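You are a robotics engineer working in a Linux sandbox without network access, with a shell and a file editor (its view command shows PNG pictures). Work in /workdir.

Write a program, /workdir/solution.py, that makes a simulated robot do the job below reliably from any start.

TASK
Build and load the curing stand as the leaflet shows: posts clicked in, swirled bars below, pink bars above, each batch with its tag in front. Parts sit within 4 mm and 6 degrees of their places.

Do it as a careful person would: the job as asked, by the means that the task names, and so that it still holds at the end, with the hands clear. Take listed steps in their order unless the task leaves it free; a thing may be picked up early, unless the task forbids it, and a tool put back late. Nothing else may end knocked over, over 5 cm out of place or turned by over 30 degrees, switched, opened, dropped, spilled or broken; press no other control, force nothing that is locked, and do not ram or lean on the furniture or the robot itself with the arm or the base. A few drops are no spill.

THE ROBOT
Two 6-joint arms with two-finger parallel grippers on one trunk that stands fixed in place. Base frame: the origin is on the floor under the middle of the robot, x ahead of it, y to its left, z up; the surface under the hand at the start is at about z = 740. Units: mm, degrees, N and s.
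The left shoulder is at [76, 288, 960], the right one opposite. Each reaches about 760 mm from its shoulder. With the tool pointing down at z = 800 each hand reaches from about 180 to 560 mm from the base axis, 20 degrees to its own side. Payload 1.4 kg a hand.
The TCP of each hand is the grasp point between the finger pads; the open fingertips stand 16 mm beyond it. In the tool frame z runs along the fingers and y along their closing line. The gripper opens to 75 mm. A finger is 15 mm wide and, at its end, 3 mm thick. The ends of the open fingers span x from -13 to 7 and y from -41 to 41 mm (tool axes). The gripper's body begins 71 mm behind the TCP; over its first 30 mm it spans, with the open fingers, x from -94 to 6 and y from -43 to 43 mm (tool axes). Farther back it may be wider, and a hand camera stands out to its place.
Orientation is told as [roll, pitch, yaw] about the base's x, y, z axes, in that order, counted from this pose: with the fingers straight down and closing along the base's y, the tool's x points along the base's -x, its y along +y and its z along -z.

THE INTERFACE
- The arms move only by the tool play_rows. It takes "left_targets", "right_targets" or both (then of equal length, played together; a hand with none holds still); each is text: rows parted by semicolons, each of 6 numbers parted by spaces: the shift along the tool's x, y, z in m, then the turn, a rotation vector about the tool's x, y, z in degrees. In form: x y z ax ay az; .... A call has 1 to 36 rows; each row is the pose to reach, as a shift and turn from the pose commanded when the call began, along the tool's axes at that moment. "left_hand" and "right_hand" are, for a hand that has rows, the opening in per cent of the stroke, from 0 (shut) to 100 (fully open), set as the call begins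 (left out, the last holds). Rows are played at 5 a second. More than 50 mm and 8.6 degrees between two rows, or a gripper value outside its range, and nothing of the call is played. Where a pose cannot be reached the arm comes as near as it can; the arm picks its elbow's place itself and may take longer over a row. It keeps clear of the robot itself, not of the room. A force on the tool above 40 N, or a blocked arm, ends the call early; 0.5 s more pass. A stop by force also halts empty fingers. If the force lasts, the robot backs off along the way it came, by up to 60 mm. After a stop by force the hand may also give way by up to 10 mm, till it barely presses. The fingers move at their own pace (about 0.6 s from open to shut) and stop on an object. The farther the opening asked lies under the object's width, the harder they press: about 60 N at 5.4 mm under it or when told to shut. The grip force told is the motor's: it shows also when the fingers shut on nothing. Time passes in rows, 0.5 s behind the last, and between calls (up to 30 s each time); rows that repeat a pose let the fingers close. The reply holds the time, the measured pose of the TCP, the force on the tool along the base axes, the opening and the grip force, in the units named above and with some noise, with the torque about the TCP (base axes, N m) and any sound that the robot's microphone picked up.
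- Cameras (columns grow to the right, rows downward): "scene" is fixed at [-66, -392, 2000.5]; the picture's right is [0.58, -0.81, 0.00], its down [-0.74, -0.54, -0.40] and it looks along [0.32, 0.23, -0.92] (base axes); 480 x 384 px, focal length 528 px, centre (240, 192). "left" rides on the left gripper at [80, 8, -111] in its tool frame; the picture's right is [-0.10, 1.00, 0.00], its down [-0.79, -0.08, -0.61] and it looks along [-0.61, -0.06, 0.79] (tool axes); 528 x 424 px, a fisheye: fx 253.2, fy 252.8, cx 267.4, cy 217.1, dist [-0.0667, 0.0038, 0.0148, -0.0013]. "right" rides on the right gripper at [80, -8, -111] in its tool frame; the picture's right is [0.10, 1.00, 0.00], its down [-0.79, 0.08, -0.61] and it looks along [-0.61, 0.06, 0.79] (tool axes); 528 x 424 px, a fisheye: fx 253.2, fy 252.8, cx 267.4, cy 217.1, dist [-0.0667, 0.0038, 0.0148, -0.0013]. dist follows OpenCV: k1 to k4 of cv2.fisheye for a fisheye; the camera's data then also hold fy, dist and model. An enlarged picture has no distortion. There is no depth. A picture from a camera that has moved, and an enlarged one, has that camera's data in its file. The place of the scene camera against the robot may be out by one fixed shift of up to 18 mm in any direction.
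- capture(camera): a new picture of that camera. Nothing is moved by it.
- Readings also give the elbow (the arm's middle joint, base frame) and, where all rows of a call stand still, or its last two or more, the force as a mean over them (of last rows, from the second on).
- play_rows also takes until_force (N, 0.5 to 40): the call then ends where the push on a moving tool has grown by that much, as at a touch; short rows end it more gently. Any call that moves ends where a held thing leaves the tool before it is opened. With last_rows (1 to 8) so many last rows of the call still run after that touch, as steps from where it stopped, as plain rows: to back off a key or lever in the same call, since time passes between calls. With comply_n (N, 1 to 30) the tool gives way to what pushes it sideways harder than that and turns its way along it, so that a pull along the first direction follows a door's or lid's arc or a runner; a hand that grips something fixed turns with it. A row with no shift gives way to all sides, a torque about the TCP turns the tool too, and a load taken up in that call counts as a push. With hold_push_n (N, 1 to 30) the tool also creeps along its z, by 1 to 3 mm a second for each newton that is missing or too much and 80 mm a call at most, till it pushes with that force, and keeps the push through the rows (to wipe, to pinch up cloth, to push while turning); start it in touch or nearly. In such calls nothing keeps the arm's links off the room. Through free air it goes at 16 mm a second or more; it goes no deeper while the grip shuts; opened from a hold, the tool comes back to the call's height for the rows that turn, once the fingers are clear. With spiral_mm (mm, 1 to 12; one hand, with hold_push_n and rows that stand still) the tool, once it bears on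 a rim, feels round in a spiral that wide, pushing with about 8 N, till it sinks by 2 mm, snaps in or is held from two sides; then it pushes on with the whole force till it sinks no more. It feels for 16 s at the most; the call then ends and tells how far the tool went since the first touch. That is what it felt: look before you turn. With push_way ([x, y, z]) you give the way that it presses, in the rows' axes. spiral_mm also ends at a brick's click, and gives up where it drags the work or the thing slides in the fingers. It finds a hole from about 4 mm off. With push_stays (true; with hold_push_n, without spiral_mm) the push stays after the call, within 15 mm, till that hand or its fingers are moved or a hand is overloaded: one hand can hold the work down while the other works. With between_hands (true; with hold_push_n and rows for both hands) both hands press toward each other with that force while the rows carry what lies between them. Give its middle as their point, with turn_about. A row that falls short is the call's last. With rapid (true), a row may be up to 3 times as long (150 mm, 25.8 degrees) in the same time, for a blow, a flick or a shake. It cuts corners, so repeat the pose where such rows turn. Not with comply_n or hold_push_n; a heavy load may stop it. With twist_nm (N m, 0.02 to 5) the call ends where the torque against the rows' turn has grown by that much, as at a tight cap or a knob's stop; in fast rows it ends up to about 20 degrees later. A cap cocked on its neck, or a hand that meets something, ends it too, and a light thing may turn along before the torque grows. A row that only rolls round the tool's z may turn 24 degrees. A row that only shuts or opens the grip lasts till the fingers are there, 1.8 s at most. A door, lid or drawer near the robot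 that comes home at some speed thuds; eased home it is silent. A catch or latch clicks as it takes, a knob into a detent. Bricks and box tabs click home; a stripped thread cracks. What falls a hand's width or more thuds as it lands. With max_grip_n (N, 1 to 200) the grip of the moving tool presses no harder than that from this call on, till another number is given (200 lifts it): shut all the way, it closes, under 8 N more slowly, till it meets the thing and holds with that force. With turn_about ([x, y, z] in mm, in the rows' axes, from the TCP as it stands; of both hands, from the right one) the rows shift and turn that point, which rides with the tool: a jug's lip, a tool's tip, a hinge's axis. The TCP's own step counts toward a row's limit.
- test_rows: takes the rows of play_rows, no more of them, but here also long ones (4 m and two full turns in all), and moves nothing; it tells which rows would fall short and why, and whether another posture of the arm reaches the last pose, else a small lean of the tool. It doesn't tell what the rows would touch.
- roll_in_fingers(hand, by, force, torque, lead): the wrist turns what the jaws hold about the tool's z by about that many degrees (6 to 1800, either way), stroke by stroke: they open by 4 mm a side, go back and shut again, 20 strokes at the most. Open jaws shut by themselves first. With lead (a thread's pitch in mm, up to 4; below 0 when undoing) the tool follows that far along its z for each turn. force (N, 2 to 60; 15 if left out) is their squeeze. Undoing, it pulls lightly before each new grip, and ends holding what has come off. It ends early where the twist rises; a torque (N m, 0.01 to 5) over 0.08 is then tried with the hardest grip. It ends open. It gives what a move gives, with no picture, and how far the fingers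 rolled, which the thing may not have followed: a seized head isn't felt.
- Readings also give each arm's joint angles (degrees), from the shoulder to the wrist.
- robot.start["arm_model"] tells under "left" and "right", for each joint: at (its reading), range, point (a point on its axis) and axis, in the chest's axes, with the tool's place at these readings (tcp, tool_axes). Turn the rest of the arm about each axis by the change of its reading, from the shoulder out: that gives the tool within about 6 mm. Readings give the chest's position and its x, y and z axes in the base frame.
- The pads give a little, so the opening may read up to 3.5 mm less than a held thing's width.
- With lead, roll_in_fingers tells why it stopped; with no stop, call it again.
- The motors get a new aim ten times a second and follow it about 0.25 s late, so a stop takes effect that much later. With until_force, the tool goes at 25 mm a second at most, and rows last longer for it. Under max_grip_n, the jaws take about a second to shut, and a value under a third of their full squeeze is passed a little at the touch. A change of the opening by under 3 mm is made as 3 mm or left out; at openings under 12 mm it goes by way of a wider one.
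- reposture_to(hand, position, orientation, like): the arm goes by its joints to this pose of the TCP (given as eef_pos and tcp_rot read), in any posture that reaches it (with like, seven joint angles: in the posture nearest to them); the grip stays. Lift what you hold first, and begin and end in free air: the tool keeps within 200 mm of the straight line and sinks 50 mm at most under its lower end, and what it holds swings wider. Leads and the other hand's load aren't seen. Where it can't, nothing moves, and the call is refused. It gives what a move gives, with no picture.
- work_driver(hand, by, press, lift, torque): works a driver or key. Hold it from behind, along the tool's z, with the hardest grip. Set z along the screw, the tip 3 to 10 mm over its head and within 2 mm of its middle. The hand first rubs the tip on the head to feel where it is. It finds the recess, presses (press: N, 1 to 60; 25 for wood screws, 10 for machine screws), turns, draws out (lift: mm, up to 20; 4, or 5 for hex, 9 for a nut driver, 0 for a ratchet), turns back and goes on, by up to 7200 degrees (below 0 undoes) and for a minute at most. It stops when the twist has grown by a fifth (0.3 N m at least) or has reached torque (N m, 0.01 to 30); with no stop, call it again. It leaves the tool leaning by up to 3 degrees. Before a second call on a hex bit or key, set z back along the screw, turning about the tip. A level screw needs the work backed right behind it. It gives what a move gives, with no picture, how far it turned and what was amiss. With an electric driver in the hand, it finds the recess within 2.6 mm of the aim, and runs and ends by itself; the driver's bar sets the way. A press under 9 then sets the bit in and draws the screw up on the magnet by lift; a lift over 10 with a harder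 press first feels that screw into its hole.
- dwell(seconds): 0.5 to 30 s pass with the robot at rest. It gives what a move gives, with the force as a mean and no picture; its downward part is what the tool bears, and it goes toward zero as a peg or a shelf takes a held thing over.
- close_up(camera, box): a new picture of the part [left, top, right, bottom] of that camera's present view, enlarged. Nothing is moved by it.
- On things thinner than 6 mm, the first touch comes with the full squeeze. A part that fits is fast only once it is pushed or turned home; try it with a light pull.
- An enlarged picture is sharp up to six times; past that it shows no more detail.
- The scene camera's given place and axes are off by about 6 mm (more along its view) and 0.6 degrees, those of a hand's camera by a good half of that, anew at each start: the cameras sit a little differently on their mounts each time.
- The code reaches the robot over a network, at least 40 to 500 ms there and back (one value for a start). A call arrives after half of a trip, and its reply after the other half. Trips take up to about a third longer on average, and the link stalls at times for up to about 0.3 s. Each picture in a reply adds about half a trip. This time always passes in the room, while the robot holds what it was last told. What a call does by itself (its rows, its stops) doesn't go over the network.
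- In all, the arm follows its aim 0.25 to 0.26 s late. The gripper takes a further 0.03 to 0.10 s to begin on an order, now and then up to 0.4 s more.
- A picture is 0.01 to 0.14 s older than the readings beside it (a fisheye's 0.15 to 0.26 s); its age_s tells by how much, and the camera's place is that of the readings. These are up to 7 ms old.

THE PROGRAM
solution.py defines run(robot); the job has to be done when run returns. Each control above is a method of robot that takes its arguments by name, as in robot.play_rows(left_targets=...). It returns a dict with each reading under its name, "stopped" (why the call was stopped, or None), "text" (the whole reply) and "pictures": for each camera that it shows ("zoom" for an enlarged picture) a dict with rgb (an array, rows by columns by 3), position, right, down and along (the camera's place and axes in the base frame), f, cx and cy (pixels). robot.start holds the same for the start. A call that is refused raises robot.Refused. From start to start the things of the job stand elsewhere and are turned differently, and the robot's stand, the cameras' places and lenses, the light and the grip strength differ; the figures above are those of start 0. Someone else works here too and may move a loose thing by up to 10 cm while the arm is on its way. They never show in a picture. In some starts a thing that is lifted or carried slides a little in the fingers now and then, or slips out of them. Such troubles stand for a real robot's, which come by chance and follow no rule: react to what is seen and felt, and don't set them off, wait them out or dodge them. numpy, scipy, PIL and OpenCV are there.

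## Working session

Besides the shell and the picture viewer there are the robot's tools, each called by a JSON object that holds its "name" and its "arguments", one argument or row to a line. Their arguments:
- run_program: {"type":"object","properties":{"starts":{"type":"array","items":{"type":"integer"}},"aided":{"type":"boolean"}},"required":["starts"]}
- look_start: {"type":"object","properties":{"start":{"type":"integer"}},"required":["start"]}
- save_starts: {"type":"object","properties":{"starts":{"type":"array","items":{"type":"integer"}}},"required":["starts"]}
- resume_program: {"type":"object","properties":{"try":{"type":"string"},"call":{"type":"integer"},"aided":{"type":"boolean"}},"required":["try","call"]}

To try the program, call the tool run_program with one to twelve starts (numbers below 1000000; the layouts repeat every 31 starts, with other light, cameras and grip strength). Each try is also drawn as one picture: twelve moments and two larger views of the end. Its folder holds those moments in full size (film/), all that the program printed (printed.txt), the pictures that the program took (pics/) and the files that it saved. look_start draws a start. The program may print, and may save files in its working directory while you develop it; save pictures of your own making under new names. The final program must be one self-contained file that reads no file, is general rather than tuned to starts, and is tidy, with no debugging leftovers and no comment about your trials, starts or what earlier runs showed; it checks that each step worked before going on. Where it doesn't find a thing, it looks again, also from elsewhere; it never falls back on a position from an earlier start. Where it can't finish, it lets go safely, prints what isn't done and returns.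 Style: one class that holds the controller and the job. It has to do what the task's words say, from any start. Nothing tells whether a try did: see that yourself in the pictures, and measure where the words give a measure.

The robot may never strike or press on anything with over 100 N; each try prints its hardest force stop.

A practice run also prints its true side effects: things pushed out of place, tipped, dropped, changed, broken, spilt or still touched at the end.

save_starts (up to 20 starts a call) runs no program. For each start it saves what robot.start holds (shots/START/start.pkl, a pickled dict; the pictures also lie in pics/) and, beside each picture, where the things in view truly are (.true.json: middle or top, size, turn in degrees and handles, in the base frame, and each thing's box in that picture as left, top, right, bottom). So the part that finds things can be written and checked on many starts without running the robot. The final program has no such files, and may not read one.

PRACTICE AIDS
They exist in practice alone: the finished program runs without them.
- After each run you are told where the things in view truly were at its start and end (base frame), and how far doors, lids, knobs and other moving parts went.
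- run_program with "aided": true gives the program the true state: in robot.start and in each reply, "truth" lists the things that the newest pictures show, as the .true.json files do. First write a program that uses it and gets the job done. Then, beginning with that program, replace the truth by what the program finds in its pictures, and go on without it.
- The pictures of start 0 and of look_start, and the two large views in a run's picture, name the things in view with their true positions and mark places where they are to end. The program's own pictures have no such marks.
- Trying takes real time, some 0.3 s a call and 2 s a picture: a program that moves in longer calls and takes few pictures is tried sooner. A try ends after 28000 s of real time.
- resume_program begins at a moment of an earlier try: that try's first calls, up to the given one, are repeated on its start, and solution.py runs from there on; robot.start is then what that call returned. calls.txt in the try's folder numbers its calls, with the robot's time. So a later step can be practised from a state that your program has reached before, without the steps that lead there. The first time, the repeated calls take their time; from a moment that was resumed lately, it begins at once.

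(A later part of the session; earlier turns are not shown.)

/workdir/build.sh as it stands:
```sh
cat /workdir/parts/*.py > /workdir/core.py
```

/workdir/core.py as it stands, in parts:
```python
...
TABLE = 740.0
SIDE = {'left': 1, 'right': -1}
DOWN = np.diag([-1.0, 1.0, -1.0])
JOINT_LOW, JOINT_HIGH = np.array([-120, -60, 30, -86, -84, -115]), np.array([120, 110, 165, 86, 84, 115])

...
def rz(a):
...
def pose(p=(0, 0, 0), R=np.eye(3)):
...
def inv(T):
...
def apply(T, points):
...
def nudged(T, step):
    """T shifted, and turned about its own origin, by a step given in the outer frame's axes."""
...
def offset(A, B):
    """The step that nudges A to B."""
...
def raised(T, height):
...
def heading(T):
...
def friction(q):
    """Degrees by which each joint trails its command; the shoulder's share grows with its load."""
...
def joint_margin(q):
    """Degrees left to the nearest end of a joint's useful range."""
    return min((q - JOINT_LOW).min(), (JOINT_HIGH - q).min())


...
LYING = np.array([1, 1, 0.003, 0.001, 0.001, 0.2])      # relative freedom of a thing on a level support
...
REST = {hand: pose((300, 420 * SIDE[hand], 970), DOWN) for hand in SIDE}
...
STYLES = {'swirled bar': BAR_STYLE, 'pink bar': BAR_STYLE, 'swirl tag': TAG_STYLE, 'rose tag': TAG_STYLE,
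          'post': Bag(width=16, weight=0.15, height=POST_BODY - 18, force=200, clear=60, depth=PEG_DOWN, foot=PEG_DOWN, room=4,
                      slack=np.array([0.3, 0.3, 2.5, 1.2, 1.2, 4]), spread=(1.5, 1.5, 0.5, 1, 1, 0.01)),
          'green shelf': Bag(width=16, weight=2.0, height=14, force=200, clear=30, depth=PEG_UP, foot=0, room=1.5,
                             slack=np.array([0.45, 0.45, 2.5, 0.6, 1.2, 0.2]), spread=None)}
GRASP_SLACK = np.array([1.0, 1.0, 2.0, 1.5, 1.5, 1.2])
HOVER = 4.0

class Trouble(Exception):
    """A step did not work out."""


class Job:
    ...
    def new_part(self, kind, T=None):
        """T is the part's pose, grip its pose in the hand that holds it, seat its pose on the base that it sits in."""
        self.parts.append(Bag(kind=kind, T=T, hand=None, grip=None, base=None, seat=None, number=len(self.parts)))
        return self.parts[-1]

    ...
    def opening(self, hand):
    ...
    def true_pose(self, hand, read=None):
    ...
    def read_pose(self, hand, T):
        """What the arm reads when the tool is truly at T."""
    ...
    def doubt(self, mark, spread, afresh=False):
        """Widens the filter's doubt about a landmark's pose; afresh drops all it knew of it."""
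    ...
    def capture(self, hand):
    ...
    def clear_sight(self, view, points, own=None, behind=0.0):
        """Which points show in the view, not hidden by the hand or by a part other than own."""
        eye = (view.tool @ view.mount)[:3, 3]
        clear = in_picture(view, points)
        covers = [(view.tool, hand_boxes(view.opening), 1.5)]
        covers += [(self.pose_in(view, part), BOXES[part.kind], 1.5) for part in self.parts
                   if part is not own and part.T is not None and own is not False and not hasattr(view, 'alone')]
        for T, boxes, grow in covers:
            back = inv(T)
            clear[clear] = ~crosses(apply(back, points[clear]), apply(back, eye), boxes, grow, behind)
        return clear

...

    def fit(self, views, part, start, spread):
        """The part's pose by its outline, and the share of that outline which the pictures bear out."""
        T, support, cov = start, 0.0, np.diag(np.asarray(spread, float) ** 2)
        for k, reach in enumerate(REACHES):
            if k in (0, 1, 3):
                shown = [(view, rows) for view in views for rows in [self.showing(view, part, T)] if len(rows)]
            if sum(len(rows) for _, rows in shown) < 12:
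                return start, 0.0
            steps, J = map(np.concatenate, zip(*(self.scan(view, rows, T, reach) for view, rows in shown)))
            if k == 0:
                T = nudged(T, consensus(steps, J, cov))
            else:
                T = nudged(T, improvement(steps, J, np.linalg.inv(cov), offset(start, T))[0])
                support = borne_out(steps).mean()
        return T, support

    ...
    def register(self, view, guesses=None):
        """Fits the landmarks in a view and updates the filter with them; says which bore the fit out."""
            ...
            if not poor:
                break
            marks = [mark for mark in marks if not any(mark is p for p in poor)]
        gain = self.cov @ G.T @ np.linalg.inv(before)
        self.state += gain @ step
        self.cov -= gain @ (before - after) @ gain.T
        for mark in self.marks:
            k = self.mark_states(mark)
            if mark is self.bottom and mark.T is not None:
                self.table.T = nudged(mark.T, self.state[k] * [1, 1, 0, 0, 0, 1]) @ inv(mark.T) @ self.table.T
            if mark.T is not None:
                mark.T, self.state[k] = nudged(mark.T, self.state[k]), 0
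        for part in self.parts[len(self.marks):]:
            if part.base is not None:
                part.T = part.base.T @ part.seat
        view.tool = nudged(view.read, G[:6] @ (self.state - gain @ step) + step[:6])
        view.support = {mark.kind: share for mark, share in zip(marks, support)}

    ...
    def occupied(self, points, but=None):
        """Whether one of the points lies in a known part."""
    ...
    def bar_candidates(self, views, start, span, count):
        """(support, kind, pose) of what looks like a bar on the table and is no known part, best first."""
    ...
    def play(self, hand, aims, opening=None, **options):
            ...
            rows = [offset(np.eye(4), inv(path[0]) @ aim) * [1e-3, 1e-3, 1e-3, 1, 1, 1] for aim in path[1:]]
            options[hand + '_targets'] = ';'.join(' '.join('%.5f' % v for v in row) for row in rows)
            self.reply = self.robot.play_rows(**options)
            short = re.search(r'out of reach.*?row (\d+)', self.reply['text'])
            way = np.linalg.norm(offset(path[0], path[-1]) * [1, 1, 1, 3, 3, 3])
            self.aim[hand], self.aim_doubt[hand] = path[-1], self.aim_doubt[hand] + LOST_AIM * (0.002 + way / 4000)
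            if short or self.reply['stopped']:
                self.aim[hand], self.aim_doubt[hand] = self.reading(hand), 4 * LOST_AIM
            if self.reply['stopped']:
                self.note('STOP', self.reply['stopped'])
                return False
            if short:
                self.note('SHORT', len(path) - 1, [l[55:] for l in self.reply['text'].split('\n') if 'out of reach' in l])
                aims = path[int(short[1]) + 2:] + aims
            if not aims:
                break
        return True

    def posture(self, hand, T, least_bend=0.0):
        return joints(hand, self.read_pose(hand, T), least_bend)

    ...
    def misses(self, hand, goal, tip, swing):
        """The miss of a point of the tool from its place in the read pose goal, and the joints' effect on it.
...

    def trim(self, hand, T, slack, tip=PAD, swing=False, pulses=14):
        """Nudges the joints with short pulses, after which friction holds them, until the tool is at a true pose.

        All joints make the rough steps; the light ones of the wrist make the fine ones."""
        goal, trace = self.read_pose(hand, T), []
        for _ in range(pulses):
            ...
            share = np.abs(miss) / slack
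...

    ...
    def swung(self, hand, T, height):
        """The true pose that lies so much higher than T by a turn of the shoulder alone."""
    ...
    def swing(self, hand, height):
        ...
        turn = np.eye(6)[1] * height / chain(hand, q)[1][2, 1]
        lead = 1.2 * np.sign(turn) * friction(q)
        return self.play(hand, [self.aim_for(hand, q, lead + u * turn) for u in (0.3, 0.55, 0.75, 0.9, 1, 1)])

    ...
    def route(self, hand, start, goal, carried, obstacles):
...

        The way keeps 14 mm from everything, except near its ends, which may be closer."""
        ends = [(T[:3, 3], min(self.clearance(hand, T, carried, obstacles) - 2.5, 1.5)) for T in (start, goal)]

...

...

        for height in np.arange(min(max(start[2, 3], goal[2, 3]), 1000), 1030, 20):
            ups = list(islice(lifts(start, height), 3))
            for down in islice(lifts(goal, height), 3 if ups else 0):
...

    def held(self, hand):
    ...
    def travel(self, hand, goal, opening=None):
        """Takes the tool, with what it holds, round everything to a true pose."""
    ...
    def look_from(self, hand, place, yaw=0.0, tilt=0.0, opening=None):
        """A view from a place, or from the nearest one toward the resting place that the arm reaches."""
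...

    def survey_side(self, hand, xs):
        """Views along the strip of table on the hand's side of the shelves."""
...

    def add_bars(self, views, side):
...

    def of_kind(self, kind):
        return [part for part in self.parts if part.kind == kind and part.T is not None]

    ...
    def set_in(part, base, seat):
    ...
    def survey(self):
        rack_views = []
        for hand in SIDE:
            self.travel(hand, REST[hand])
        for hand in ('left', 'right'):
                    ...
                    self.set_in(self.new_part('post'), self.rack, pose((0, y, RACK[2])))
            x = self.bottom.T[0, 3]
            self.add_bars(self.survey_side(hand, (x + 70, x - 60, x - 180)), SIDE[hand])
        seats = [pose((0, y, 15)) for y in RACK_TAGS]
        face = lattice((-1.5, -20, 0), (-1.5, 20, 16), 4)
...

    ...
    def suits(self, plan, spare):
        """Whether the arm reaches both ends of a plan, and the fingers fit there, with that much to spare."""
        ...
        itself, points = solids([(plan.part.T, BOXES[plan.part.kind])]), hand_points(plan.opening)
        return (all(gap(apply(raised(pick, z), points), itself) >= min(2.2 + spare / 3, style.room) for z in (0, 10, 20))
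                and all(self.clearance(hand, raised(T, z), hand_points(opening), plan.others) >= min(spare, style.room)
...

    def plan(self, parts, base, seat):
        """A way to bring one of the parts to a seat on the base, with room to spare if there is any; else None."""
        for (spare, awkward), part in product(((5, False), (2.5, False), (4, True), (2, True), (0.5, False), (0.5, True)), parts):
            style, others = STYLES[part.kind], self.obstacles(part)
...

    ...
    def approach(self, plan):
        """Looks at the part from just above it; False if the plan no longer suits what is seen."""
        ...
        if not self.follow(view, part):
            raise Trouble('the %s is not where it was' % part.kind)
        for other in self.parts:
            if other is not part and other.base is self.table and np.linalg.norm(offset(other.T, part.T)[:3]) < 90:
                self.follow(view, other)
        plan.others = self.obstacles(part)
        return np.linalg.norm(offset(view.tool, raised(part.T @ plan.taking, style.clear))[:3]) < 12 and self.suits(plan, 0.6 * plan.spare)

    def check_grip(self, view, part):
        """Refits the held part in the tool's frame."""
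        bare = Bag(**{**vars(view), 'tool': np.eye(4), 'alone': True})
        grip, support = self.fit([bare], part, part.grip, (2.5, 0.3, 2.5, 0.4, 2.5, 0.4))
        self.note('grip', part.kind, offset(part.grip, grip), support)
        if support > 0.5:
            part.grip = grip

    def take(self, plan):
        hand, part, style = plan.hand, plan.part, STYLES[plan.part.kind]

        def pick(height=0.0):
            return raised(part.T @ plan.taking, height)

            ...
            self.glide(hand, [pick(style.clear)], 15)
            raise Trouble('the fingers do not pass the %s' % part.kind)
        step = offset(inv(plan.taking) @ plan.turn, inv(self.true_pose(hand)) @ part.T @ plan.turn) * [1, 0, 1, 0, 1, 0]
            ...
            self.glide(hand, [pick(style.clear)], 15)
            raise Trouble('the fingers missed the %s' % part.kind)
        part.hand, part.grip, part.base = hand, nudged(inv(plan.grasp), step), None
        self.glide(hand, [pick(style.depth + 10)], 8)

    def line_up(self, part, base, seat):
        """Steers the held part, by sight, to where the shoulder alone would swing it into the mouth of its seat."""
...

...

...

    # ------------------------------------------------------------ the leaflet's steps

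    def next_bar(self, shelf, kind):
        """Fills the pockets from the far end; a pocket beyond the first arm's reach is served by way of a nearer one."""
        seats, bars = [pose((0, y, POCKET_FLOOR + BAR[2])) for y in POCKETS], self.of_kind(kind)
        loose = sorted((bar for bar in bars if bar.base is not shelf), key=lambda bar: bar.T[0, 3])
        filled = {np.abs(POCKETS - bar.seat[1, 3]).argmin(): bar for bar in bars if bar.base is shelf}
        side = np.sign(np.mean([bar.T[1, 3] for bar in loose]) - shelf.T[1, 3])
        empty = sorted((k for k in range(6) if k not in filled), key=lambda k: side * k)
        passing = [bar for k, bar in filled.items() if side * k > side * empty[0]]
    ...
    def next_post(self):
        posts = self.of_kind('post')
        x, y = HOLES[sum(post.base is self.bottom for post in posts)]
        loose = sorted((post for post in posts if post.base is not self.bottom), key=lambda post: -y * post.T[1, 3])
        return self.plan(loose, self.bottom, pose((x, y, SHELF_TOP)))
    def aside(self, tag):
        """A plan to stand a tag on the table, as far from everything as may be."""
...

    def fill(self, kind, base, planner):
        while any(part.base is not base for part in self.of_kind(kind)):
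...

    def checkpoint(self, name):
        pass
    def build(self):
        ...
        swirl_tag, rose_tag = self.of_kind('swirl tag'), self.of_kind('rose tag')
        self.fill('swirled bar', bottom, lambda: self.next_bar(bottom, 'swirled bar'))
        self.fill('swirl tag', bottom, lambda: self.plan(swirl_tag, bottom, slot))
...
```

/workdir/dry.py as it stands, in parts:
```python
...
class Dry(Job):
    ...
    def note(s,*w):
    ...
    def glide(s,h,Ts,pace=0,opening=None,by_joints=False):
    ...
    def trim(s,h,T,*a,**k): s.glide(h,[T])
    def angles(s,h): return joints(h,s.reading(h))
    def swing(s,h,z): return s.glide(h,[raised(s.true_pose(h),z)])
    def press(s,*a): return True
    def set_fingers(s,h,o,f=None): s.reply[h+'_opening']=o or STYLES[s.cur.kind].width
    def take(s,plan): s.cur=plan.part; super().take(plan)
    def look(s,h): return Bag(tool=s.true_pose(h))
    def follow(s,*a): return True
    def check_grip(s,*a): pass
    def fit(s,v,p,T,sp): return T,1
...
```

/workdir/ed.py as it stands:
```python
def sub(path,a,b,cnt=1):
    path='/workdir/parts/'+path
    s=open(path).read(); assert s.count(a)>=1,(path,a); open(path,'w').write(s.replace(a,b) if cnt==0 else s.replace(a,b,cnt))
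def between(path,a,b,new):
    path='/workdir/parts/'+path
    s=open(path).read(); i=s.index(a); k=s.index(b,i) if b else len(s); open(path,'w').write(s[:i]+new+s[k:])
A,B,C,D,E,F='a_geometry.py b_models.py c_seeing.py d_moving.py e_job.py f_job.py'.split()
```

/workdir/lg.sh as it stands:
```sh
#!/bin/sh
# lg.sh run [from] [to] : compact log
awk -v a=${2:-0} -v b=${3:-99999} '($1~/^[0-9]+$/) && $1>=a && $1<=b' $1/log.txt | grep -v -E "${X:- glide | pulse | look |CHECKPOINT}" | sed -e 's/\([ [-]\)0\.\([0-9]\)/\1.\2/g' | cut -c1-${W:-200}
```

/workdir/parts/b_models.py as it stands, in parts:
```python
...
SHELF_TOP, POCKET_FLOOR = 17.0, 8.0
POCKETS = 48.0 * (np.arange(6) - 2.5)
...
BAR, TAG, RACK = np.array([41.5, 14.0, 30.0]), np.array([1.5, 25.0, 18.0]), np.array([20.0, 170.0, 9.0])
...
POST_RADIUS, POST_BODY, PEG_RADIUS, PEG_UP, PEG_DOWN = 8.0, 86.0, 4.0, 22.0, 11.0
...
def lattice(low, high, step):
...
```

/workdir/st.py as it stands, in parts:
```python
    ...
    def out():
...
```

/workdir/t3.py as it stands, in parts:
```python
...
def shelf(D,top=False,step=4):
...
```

View /workdir/v/m.jpg

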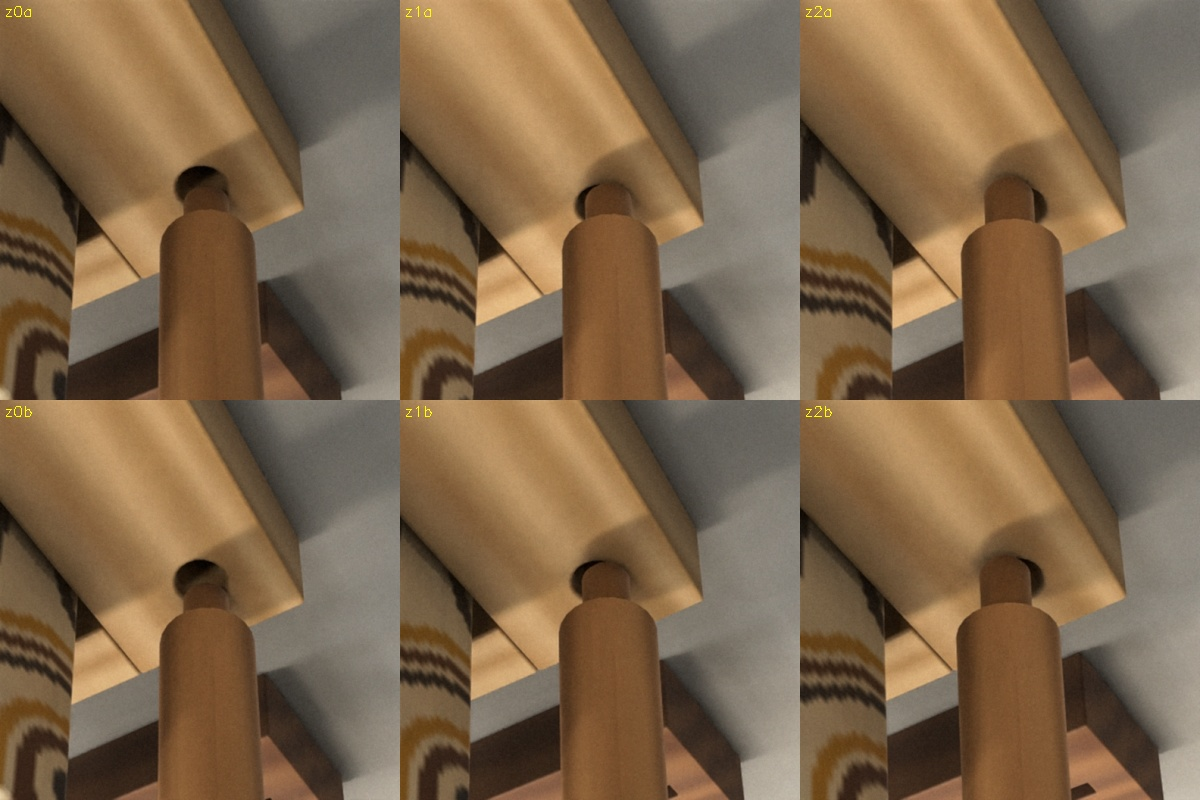

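```bash
cd /workdir
grep -n CHECKPOINT runs/026_start0/log.txt | tail -4; a=$(grep 'CHECKPOINT swirl_tag' runs/026_start0/log.txt | cut -d' ' -f1); b=$(grep 'CHECKPOINT post' runs/026_start0/log.txt | head -1| cut -d' ' -f1); X=' pulse | glide | look |CHECK| trim ' W=160 sh lg.sh runs/026_start0 $a $b; ls runs/026_start0/o0*.jpg | tr '\n' ' ' | sed 's/runs.026_start0.//g' | cut -c1-1200
```

```text
379:508 790 CHECKPOINT post
418:574 888 CHECKPOINT post
521:754 1126 CHECKPOINT post
635:911 1334 CHECKPOINT end
354 566 result swirled bar [-1.06 1.10 -.51 -.33 -1.05 .20] .92
354 566 plan swirl tag 19 left turn 0 0 tilt 20.00 lean -6 at [.00 .00 13.0] open 63 spare 5
356 573 follow swirl tag 19 [-.85 -.19 .41 -.03 .83 -.08] 1.00
361 580 at grasp [-.78 -.14 .96 .00 .13 -.12]
362 583 closed 50.40 13.00
365 592 grip swirl tag [-.18 .32 1.11 -.28 1.37 .30] .96
365 592 miss [-.68 .04 -.75 -.08 -.17 .09]
370 597 grip swirl tag [.17 .18 .07 -.37 -.54 .44] 1.00
370 597 miss [.16 -.30 .19 -.29 -.19 .31]
372 599 grip swirl tag [.20 .10 -.35 -.31 -.66 .40] 1.00
372 599 miss [.26 -.32 -.14 -.32 -.07 .30]
387 618 grip swirl tag [.24 .03 -.27 -.16 .21 .18] 1.00
387 618 miss [.21 .10 .03 -.41 -.12 .45]
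402 636 grip swirl tag [.09 -.02 -.16 -.13 -.52 .12] 1.00
402 636 miss [.16 .67 -.21 -.41 -.03 .38]
417 655 grip swirl tag [.02 -.03 -.00 -.08 .18 .09] 1.00
417 655 miss [.16 .61 -.12 -.50 -.07 .65]
432 674 grip swirl tag [.17 -.03 -.20 -.03 -.37 -.01] .88
432 674 miss [-.33 1.67 -.59 -.52 -.04 .17]
447 695 in [-.18 .18 9.2 4.2 .70 .17] [-4.4 8.5 2.10]
450 699 grip swirl tag [.39 -.06 -.56 .02 .75 -.08] .94
450 699 miss [1.71 .80 -1.07 .08 -.06 .12]
454 703 grip swirl tag [.13 -.04 .30 -.10 .53 .10] .91
454 703 miss [-.17 -.36 -.14 -.14 -.10 .11]
455 705 in [.53 -.17 12.8 .74 .66 -.23] [-5.6 8.1 2.70]
458 708 grip swirl tag [-.19 -.02 .01 .02 .53 -.08] .97
458 708 miss [-.26 -.31 -1.21 .06 -.07 -.01]
466 718 grip swirl tag [.20 -.04 .37 -.09 -1.28 .08] .97
466 718 miss [.43 .39 -.13 -.06 -.00 -.17]
471 724 grip swirl tag [-.10 -.03 -.17 -.10 .75 .06] .94
471 724 miss [.20 -.01 -.25 -.11 -.10 .03]
472 726 in [-.22 1.00 7.6 1.16 .86 -.05] [-4.6 7.3 2.00]
473 728 down [-1.03 -1.41 1.24 .24 .27 -.14] [6.4 -8.9 .00] 0
474 730 SHORT 2 ["n: row 1 (row 1: the arm can't take that pose from this posture; short by .0 mm and 3.0 degrees)"]
476 732 result swirl tag [.83 -.30 1.93 5.9 -.36 -3.4] .67
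476 732 plan rose tag 20 right turn 0 0 tilt 20.00 lean 6 at [.00 .00 13.0] open 63 spare 5
477 734 SHORT 30 ['n: row 6 (row 6: joint 4 at its end (1 is at the shoulder); short by 19.0 mm and .0 degrees)']
480 745 follow rose tag 20 [-.29 .18 .32 .02 .44 -.01] .99
482 749 at grasp [.59 .49 1.35 .04 .23 .11]
483 752 closed 50.90 9.90
486 762 grip rose tag [-2.98 -.18 -.26 .27 .83 -.32] .93
486 762 miss [5.1 .71 -.81 -.12 -.07 .12]
493 770 grip rose tag [.09 -.16 -.09 .23 .42 -.25] .92
493 770 miss [.43 -.33 -.02 -.31 -.14 .12]
503 782 grip rose tag [.03 -.04 -.16 .08 -.10 -.13] .93
503 782 miss [.21 -.19 -.07 -.29 -.13 .14]
504 784 in [-3.7 3.2 5.8 2.57 2.11 -.29] [-3.4 1.10 1.90]
505 786 down [-4.3 -1.95 .30 -.45 1.46 -.10] [-1.00 -.70 9.4] 0
508 790 result rose tag [-3.4 -1.31 -2.73 -6.8 .65 -.72] .75
508 790 plan post 6 right turn 58.64 42.39 tilt 22.00 lean 0 at [.00 .00 68.0] open 32 spare 5
o0002.jpg o0004.jpg o0006.jpg o0008.jpg o0010.jpg o0012.jpg o0015.jpg o0017.jpg o0019.jpg o0021.jpg o0023.jpg o0026.jpg o0028.jpg o0034.jpg o0049.jpg o0064.jpg o0079.jpg o0094.jpg o0109.jpg o0124.jpg o0142.jpg o0149.jpg o0153.jpg o0156.jpg o0171.jpg o0186.jpg o0201.jpg o0216.jpg o0231.jpg o0250.jpg o0252.jpg o0261.jpg o0264.jpg o0269.jpg o0271.jpg o0281.jpg o0283.jpg o0285.jpg o0287.jpg o0292.jpg o0296.jpg o0302.jpg o0306.jpg o0310.jpg o0315.jpg o0317.jpg o0325.jpg o0329.jpg o0332.jpg o0337.jpg o0339.jpg o0347.jpg o0349.jpg o0354.jpg o0356.jpg o0365.jpg o0370.jpg o0372.jpg o0387.jpg o0402.jpg o0417.jpg o0432.jpg o0450.jpg o0454.jpg o0458.jpg o0466.jpg o0471.jpg o0476.jpg o0480.jpg o0486.jpg o0493.jpg o0503.jpg o0508.jpg o0512.jpg o0519.jpg o0534.jpg o0549.jpg o0564.jpg o0574.jpg o0576.jpg o0578.jpg o0591.jpg o0606.jpg o0621.jpg o0636.jpg o0651.jpg o0666.jpg o0681.jpg o0700.jpg o0706.jpg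 o0708.jpg o0713.jpg o0718.jpg o0722.jpg o0727.jpg o0739.jpg o0743.jpg o0754.jpg o0756.jpg o0766.jpg o0781.jpg o0796.jpg o0811.jpg o0826.jpg o0841.jpg o0856.jpg o0875.jpg o0878.jpg o0883.jpg o0890.jpg o0893.jpg o0895.jpg o0900.jpg o0903.jpg o0906.jpg o0908.jpg 
```

```bash
cd /workdir && python3 mont.py v/m.jpg 2 620 runs/026_start0/o0471.jpg runs/026_start0/o0476.jpg runs/026_start0/o0503.jpg runs/026_start0/o0508.jpg
```

```text
(no output)
```

View /workdir/v/m.jpg

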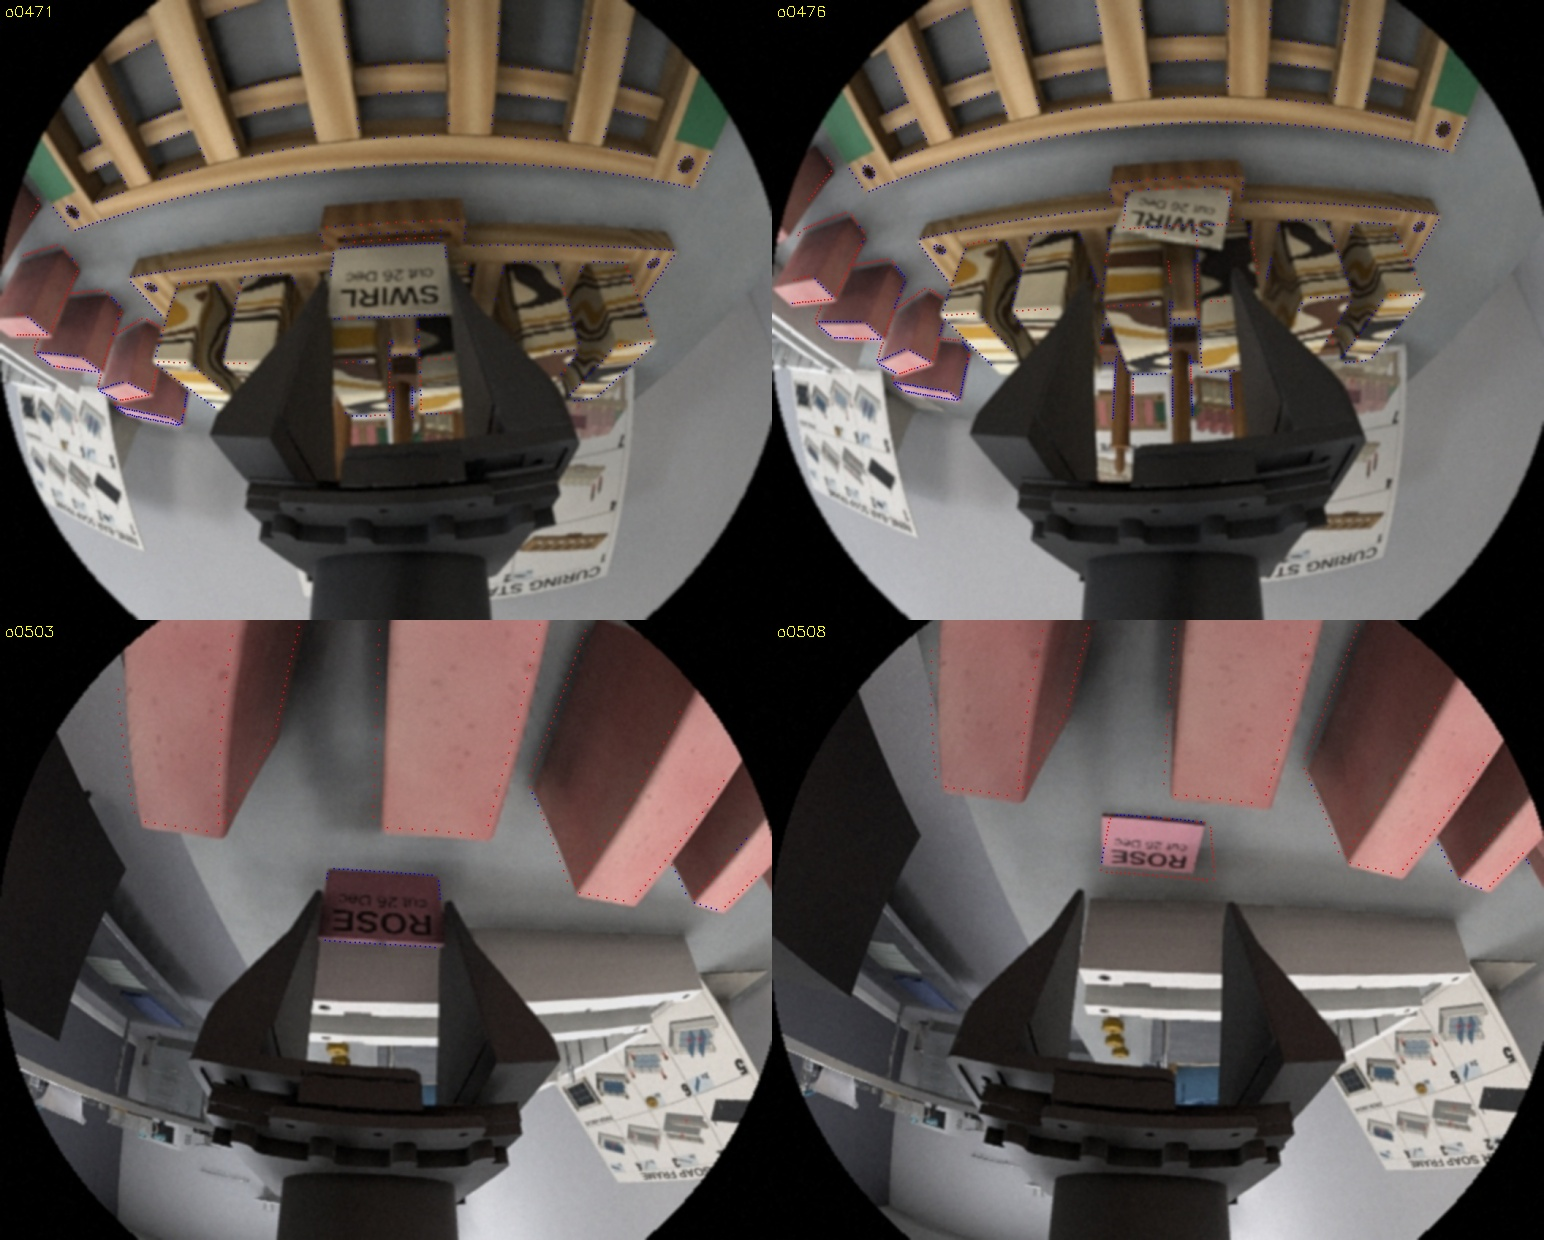

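```bash
cd /workdir && cp -r parts parts_bak1 && python3 - <<'EOF'
from ed import *
sub(A,"np.array([-120, -60, 30, -86, -84, -115])","np.array([-120, -60, 21, -86, -84, -115])")
sub(A,'''    """Degrees left to the nearest end of a joint's useful range."""
    return min((q - JOINT_LOW).min(), (JOINT_HIGH - q).min())''','''    """Degrees left to the nearest end of a joint's useful range; a nearly straight elbow counts threefold."""
    return min(((q - JOINT_LOW) / [1, 1, 3, 1, 1, 1]).min(), (JOINT_HIGH - q).min())''')
sub(C,'''        """T is the part's pose, grip its pose in the hand that holds it, seat its pose on the base that it sits in."""
        self.parts.append(Bag(kind=kind, T=T, hand=None, grip=None, base=None, seat=None, number=len(self.parts)))''',
'''        """T is the part's pose, grip its pose in the hand that holds it, seat its pose on the base that carries it."""
        self.parts.append(Bag(kind=kind, T=T, hand=None, grip=None, base=None, seat=None, done=False, number=len(self.parts)))''')
sub(C," and own is not False and not hasattr(view, 'alone')]"," and own is not False]")
sub(C,'''    def fit(self, views, part, start, spread):
        """The part's pose by its outline, and the share of that outline which the pictures bear out."""
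        T, support, cov = start, 0.0, np.diag(np.asarray(spread, float) ** 2)
''','''    def fit(self, views, part, start, spread, frame=None):
        """The part's pose by its outline, and the share of that outline which the pictures bear out.

        The spread tells how far it may be from start, along and about its own axes or those of a frame."""
        root = np.kron(np.eye(2), (start if frame is None else frame)[:3, :3]) * spread
        T, support, cov = start, 0.0, root @ root.T
''')
sub(C,'''            if mark is self.bottom and mark.T is not None:
                self.table.T = nudged(mark.T, self.state[k] * [1, 1, 0, 0, 0, 1]) @ inv(mark.T) @ self.table.T
''','')
sub(C,'''        for part in self.parts[len(self.marks):]:
            if part.base is not None:
''','''        for part in self.parts[len(self.marks):]:
            if part.base is not None and part.T is not None:
''')
sub(C,"HOVER = 4.0","HOVER = 4.0             # height over a seat's mouth at which a part is lined up")
sub(D,"lead = 1.2 * np.sign(turn) * friction(q)","lead = np.sign(turn) * friction(q)")
sub(D,"pulses=14):","pulses=20):")
sub(D,'''            if self.reply['stopped']:
                self.note('STOP', self.reply['stopped'])
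''','''            if 'heard' in self.reply['text'] or self.reply['stopped']:
                self.note('STOP', self.reply['stopped'], [l for l in self.reply['text'].split('\\n') if 'heard' in l], self.opening(hand))
            self.check_hold(hand)
            if self.reply['stopped']:
''')
sub(D,'''    def posture(self''','''    def check_hold(self, hand):
        part = self.held(hand)
        if part and (self.opening(hand) < 0.6 * STYLES[part.kind].width or 'left the' in (self.reply['stopped'] or '')):
            part.T, part.hand = self.true_pose(hand) @ part.grip, None
            raise Trouble('the %s slipped out' % part.kind, part)

    def posture(self''')
sub(C,'''    """A step did not work out."""
''','''    """A step did not work out; missing is the part, if any, that has to be looked for."""

    def __init__(self, message, missing=None):
        super().__init__(message)
        self.missing = missing
''')
sub(D,'''        for height in np.arange(min(max(start[2, 3], goal[2, 3]), 1000), 1030, 20):
''','''        heights = [start[2, 3], goal[2, 3]]
        if np.linalg.norm(offset(start, goal)[:2]) > 40:
            heights += [TABLE + 2 * BAR[2] + 10 - (carried @ T[2, :3]).min() for T in (start, goal)]
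        for height in np.arange(min(max(heights), 1000), 1030, 20):
''')
sub(D,"The way keeps 14 mm from everything, except near its ends, which may be closer.","It passes higher than a bar stands and keeps 14 mm from everything, except near its ends.")
between(E,"    def survey_side(","    def of_kind(",'''    def survey_bars(self, kind, hand, base):
        """Looks along the table on the hand's side, and further afield while bars are missing."""
        bars, views = [part for part in self.parts if part.kind == kind and not part.done], []
        for bar in bars:
            bar.T = None
        for y, xs in ((215, (70, -60, -180)), (310, (-150, -30, 70)), (120, (100, -30, -160))):
            for x in xs:
                place = self.bottom.T[:2, 3] + (x, y * SIDE[hand])
                views.append(self.look_from(hand, (*place, 915 if y > 200 else 960), -80 * SIDE[hand], opening=75))
                self.register(views[-1])
            start = pose((410, self.bottom.T[1, 3] + (y + 35) * SIDE[hand], TABLE + BAR[2]))
            for support, seen, T in self.bar_candidates(views, start, (270, 150), 100):
                if bars and seen == kind and not self.occupied(apply(T, lattice(3 - BAR, BAR - 3, 12))):
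                    self.note('bar', kind, support, T[:2, 3], heading(T))
                    self.set_in(bars.pop(), base, inv(base.T) @ T)
            if not bars:
                return
        raise Trouble('a %s was not found' % kind, bars[0])

''')
sub(E,'''            x = self.bottom.T[0, 3]
            self.add_bars(self.survey_side(hand, (x + 70, x - 60, x - 180)), SIDE[hand])
''','''            for _ in POCKETS:
                self.new_part(BATCH[hand])
            self.survey_bars(BATCH[hand], hand, self.bottom)
        # Until here the bars rode with the shelf, whose place in the room was still being learnt.
        for bar in self.of_kind('swirled bar') + self.of_kind('pink bar'):
            self.set_in(bar, self.table, bar.T)
''')
sub(C,"GRASP_SLACK =","BATCH = {'left': 'swirled bar', 'right': 'pink bar'}\nGRASP_SLACK =")
sub(F,"product(((5, False),","product(((8, False), (5, False),")
sub(F,"min(2.2 + spare / 3, style.room)","min(2.2 + spare / 3, 3.8, style.room)")
sub(F,"self.suits(plan, 0.6 * plan.spare)","self.suits(plan, 0.6 * min(plan.spare, 5))")
sub(F,"raise Trouble('the %s is not where it was' % part.kind)","raise Trouble('the %s is not where it was' % part.kind, part)")
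sub(F,"if other is not part and other.base is self.table and","if other is not part and other.T is not None and other.base is self.table and")
between(F,"    def check_grip(","    def take(",'''    def check_grip(self, view, part):
        """Refits the held part, more widely if it has slid in the fingers."""
        roll = 2.5 if 'tag' in part.kind else 0.4
        for wide in (1, 3):
            spread = (2.5 * wide, 0.3, 2.5 * wide, roll, 2.5 * wide, 0.4)
            T, support = self.fit([view], part, view.tool @ part.grip, spread, view.tool)
            self.note('grip', part.kind, offset(part.grip, inv(view.tool) @ T), support)
            if support > 0.6:
                part.grip = inv(view.tool) @ T
                return

''')
sub(F,"raise Trouble('the fingers do not pass the %s' % part.kind)","raise Trouble('the fingers do not pass the %s' % part.kind, part)")
sub(F,"raise Trouble('the fingers missed the %s' % part.kind)","raise Trouble('the fingers missed the %s' % part.kind, part)")
sub(F,"part.hand, part.grip, part.base = hand, nudged(inv(plan.grasp), step), None","part.hand, part.grip, part.base, part.done = hand, nudged(inv(plan.grasp), step), None, False")
between(F,"    def line_up(","    # ------------------------------------------------------------ the leaflet",'''    def hover(self, part, mouth):
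        """The tool's pose from which the shoulder alone would swing the held part down to a pose."""
        return self.swung(part.hand, mouth @ inv(part.grip), HOVER)

    def line_up(self, part, base, mouth):
        """Steers the held part, by sight, over the mouth of its seat."""
        hand, style = part.hand, STYLES[part.kind]
        for k in range(6):
            view = self.look(hand)
            if base is not self.table and view.support.get(base.kind, 0) < 0.5:
                raise Trouble('the %s is not where it was' % base.kind, base)
            self.check_grip(view, part)
            hover, tip = self.hover(part, base.T @ mouth), apply(part.grip, (0, 0, -style.foot))
            miss = self.misses(hand, self.read_pose(hand, hover), tip, True)[0]
            self.note('miss', miss)
            if k and (np.abs(miss) < 1.3 * style.slack).all():
                return
            if np.linalg.norm(miss * [1, 1, 0.5, 2, 2, 2]) > 12:
                self.travel(hand, raised(hover, 6))
            else:
                self.trim(hand, hover, style.slack, tip, True)

    def miss(self, part, base, seat):
        """How far the held part is from its seat by the readings."""
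        return offset(base.T @ seat, self.true_pose(part.hand) @ part.grip)

    def seen_miss(self, part, base, seat):
        """The same by a picture, which the arm's flexing does not deceive, and the line of sight to the part's foot."""
        view = self.capture(part.hand)
        self.check_grip(view, part)
        T = view.tool @ part.grip
        under = base.T if base is self.table else self.fit([view], base, base.T, (2, 2, 3, 0.5, 0.5, 0.5))[0]
        return offset(under @ seat, T), apply(T, (0, 0, -STYLES[part.kind].foot)) - (view.tool @ view.mount)[:3, 3]

    def put(self, part, base, seat):
        """Lands the held part lightly on the mouth of its seat, time and again, until it goes in.

        Resting on the rim it is at a known height, which shows how far its distance from the camera was misjudged."""
        hand, style, bias = part.hand, STYLES[part.kind], np.zeros(3)
        depth = 0 if base is self.table else style.depth
        self.travel(hand, raised(self.hover(part, raised(base.T @ seat, depth)), 6))
        for _ in range(10):
            self.line_up(part, base, raised(pose(bias) @ seat, depth))
            self.swing(hand, depth - 6 - self.miss(part, base, seat)[2])
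            miss, sight = self.seen_miss(part, base, seat)
            self.note('in', self.miss(part, base, seat), 'seen', miss, self.reply[hand + '_wrist_force'])
            if base is self.table and np.abs(miss[3:5]).max() < 2.5:
                return
            if base is not self.table and miss[2] < depth - 2 and np.abs(miss[3:5]).max() < 5:
                if self.push_home(part, base, seat):
                    return
                self.glide(hand, [raised(self.true_pose(hand), depth + 8 - self.miss(part, base, seat)[2])], 10)
                continue
            if abs(miss[2] - depth) < 2:
                bias = (bias + base.T[:3, :3].T @ sight * (miss[2] - depth) / sight[2]) / 2 * [1, 1, 1]
            self.swing(hand, depth + HOVER + 2 - self.miss(part, base, seat)[2])
        raise Trouble('the %s does not go in' % part.kind)

    def push_home(self, part, base, seat):
        """Lowers a part that has entered its seat to the bottom, and presses a post till it clicks."""
        hand = part.hand
        for beyond in (2, 7):
            self.glide(hand, [raised(base.T @ seat, -beyond) @ inv(part.grip)], 6)
            self.note('down', self.miss(part, base, seat), self.reply[hand + '_wrist_force'])
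            if self.miss(part, base, seat)[2] < 1.5:
                break
        if part.kind != 'post':
            miss = self.seen_miss(part, base, seat)[0]
            self.note('seen', miss)
            return miss[2] < 3 and np.abs(miss[3:5]).max() < 4
        q, force, clicked = self.angles(hand), 0, False
        for more in (8, 13, 18, 23, 28, 33):
            pressed = self.press(hand, q, np.r_[np.linspace(force, more, 4)[1:], more, more])
            force, clicked = more, 'snap' in self.reply['text']
            self.note('press', force, self.miss(part, base, seat), self.reply[hand + '_wrist_force'], clicked)
            if clicked or not pressed:
                break
        if pressed:
            self.press(hand, self.angles(hand), np.linspace(force, 0, 6)[1:])
        return clicked

    def let_go(self, part, base, seat):
        """Opens the fingers, draws back and sees whether the part sits in its place."""
        hand, style = part.hand, STYLES[part.kind]
        if base is self.table:
            T = self.true_pose(hand) @ part.grip
            seat = pose((*T[:2, 3], seat[2, 3]), rz(heading(T)))
        part.hand = None
        self.set_in(part, base, seat)
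        self.set_fingers(hand, style.width + (16 if base is self.table else 9))
        if part is self.green:
            self.doubt(part, 5 * LYING, afresh=True)
        self.doubt(self.bottom, LYING)
        self.glide(hand, [raised(self.true_pose(hand), style.clear)], 12)
        T, support = self.fit([self.look(hand)], part, part.T, (2, 2, 3, 2, 2, 2))
        miss = np.abs(offset(base.T @ seat, T))
        self.note('result', part.kind, offset(base.T @ seat, T), support)
        if support < 0.62:
            raise Trouble('the %s is not seen in its place' % part.kind, part)
        if base is not self.table and (np.linalg.norm(miss[:3]) > 3.5 or miss[3:].max() > 4.5):
            self.set_in(part, base, inv(base.T) @ T)
            raise Trouble('the %s sits badly' % part.kind)
        part.done = base is not self.table

    def transfer(self, planner):
        """Carries out what the planner proposes, asking it anew where a close look shows things otherwise."""
        for k in range(5):
            plan = planner()
            if plan is None:
                raise Trouble('no arm reaches')
            if k == 0:
                self.checkpoint(plan.part.kind.replace(' ', '_'))
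            if self.approach(plan):
                break
        self.take(plan)
        self.put(plan.part, plan.base, plan.seat)
        self.let_go(plan.part, plan.base, plan.seat)

''')
sub(F,'''        loose = sorted((bar for bar in bars if bar.base is not shelf), key=lambda bar: bar.T[0, 3])
        filled = {np.abs(POCKETS - bar.seat[1, 3]).argmin(): bar for bar in bars if bar.base is shelf}
        side = np.sign(np.mean([bar.T[1, 3] for bar in loose]) - shelf.T[1, 3])
''','''        loose = sorted((bar for bar in bars if not bar.done), key=lambda bar: (bar.base is not shelf, bar.T[0, 3]))
        filled = {np.abs(POCKETS - bar.seat[1, 3]).argmin(): bar for bar in bars if bar.done}
        side = 1 if kind == BATCH['left'] else -1
''')
sub(F,"sum(post.base is self.bottom for post in posts)","sum(post.done for post in posts)")
sub(F,"if post.base is not self.bottom), key=lambda post: -y * post.T[1, 3])","if not post.done), key=lambda post: (post.base is self.rack, -y * post.T[1, 3]))")
between(F,"    def fill(","    def checkpoint(",'''    def fill(self, kind, planner, finished=lambda part: part.done):
        troubles = 0
        while not all(finished(part) for part in self.parts if part.kind == kind):
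            try:
                self.transfer(planner)
            except Trouble as trouble:
                self.note('TROUBLE', trouble)
                self.checkpoint('trouble')
                troubles += 1
                if troubles > 3 or any(map(self.held, SIDE)):
                    raise
                self.recover(trouble)

    def recover(self, trouble):
        part = trouble.missing
        if part and 'bar' in part.kind:
            self.survey_bars(part.kind, 'left' if part.kind == BATCH['left'] else 'right', self.table)
        elif part:
            raise trouble

''')
between(F,"        self.fill('swirled bar', bottom","        for hand in SIDE:\n            self.travel(hand, REST","""        self.fill('swirled bar', lambda: self.next_bar(bottom, 'swirled bar'))
        self.fill('swirl tag', lambda: self.plan(swirl_tag, bottom, slot))
        # The built stand bars the way to the rack, so the rose tag waits on the table for its turn.
        self.fill('rose tag', lambda: self.aside(rose_tag[0]), lambda tag: tag.base is not self.rack)
        self.fill('post', self.next_post)
        self.fill('green shelf', lambda: self.plan([green], bottom, pose((0, 0, SHELF_TOP + POST_BODY))))
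        self.fill('pink bar', lambda: self.next_bar(green, 'pink bar'))
        self.fill('rose tag', lambda: self.plan(rose_tag, green, slot))
""")
sub(F," / 2 * [1, 1, 1]"," / 2")
EOF
sh build.sh; cat dry.py; cat dry.sh; cat st.py
```

```text
"""kinematic dry run: no vision, perfect arm"""
from off import *
import sys
class Dry(Job):
    def __init__(s,lay,verbose=True):
        st=pickle.load(open('/workdir/shots/0/start.pkl','rb')); super().__init__(Bag(start=st)); s.log=[]; s.verbose=verbose
        for h in SIDE: setread(s,h,REST[h]); s.reply[h+'_grip_force']=0
        s.reply['text']='click'
        s.bottom.T,s.green.T,s.rack.T=lay['bottom'],lay['green'],lay['rack']
        for y in RACK_POSTS: s.set_in(s.new_part('post'),s.rack,pose((0,y,RACK[2])))
        for k,T in lay['bars']: s.set_in(s.new_part(k),s.table,T)
        for k,y in (('swirl tag',135),('rose tag',-135)): s.set_in(s.new_part(k),s.rack,pose((0,y,15)))
        s.fence()
    def note(s,*w):
        if w[0]=='plan': s.log.append('%s%d%s t%.0f%s%s%s'%(w[1][:2],w[2],w[3][0].upper(),w[8],' l%d'%w[10] if w[10] else '','@%d,%d,%d'%tuple(np.round(w[12])) if abs(w[12][:2]).max()>1 or w[1].endswith('bar') and w[12][2]>14 else '','!!' if w[-1]<2 else '!' if w[-1]<3 else ''))
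    def glide(s,h,Ts,pace=0,opening=None,by_joints=False):
        setread(s,h,Ts[-1],opening or s.opening(h)); return True
    def trim(s,h,T,*a,**k): s.glide(h,[T])
    def angles(s,h): return joints(h,s.reading(h))
    def swing(s,h,z): return s.glide(h,[raised(s.true_pose(h),z)])
    def press(s,*a): return True
    def set_fingers(s,h,o,f=None): s.reply[h+'_opening']=o or STYLES[s.cur.kind].width
    def take(s,plan): s.cur=plan.part; super().take(plan)
    def look(s,h): return Bag(tool=s.true_pose(h))
    def follow(s,*a): return True
    def check_grip(s,*a): pass
    def fit(s,v,p,T,sp): return T,1
def layout(n,shift=(0,0)):
    t=all_truth(n); L={'bars':[]}; S=np.r_[shift,0]
    for x in t:
        T=pose(np.array(x['centre'])+S,rz(x['yaw']+90))
        if 'shelf' in x['name']: L['bottom' if 'bottom' in x['name'] else 'green']=T@pose((8.5,0,-8))
        elif 'bar' in x['name']: L['bars'].append(('swirled bar' if 'swirl' in x['name'] else 'pink bar',T@pose(R=rz(90))))
    tags=[x for x in t if 'tag' in x['name']]
    L['rack']=pose(np.mean([x['centre'] for x in tags],0)-[0,0,15]+S,rz(tags[0]['yaw']+90))
    return L
if __name__=='__main__':
    for n in map(int,sys.argv[1:]):
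        j=Dry(layout(n)); t=time.time()
        try: j.build(); r='OK'
        except Trouble as e: r='FAIL %s (%s)'%(e,[f.name for f in __import__('traceback').extract_tb(e.__traceback__)][2:])
        print(n,r,'%.0fs'%(time.time()-t),' | '.join(j.log),flush=True)
export OMP_NUM_THREADS=1 OPENBLAS_NUM_THREADS=1; (timeout 500 python3 dry.py 0 1 2 3 4 > /tmp/d1.txt 2>&1 &  timeout 500 python3 dry.py 5 6 7 8 9 > /tmp/d2.txt 2>&1; wait); cat /tmp/d1.txt /tmp/d2.txt | sed 's/ | / /g; s/ t/t/g; s/ l/l/g'
"""one line per transfer"""
import sys,re
for run in sys.argv[1:]:
    print(run); cur=None
    def out():
        if cur: print(' %s %s t%d looks %d pulses %d | in %s | down %s | res %s %s'%(cur['n'],cur['what'],cur['t1']-cur['t0'],cur['looks'],cur['p'],' '.join(cur['in']),' '.join(cur['down']),cur['res'],' '.join(cur['x'])))
    for l in open(run+'/log.txt'):
        w=l.split()
        if len(w)<3 or not w[0].isdigit(): continue
        v=[[float(x) for x in m.split()] for m in re.findall(r'\[([-\d. ]+)\]',l)]
        if w[2]=='plan':
            out(); i=w.index('turn'); cur=dict(n=w[0],what='%s%s%s t%.0f'%(w[3][:4],w[i-2],w[i-1][0].upper(),float(w[i+4])),t0=int(w[1]),t1=0,looks=0,p=0,res='',x=[],down=[]); cur['in']=[]
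        if not cur: continue
        cur['t1']=int(w[1])
        if w[2]=='look': cur['looks']+=1
        if w[2]=='trim': cur['p']+=len(v[0])-1
        if w[2] in('in','down'): cur[w[2]].append('%.0f,%.0f,%.0f'%tuple(v[0][:3]))
        if w[2]=='result': cur['res']='%.0f,%.0f,%.0f %s'%(*v[0][:3],w[-1])
        if w[2] in('STOP','SHORT','TROUBLE'): cur['x'].append(' '.join(w[2:9]) if w[2]=='TROUBLE' else w[2])
    out()
```

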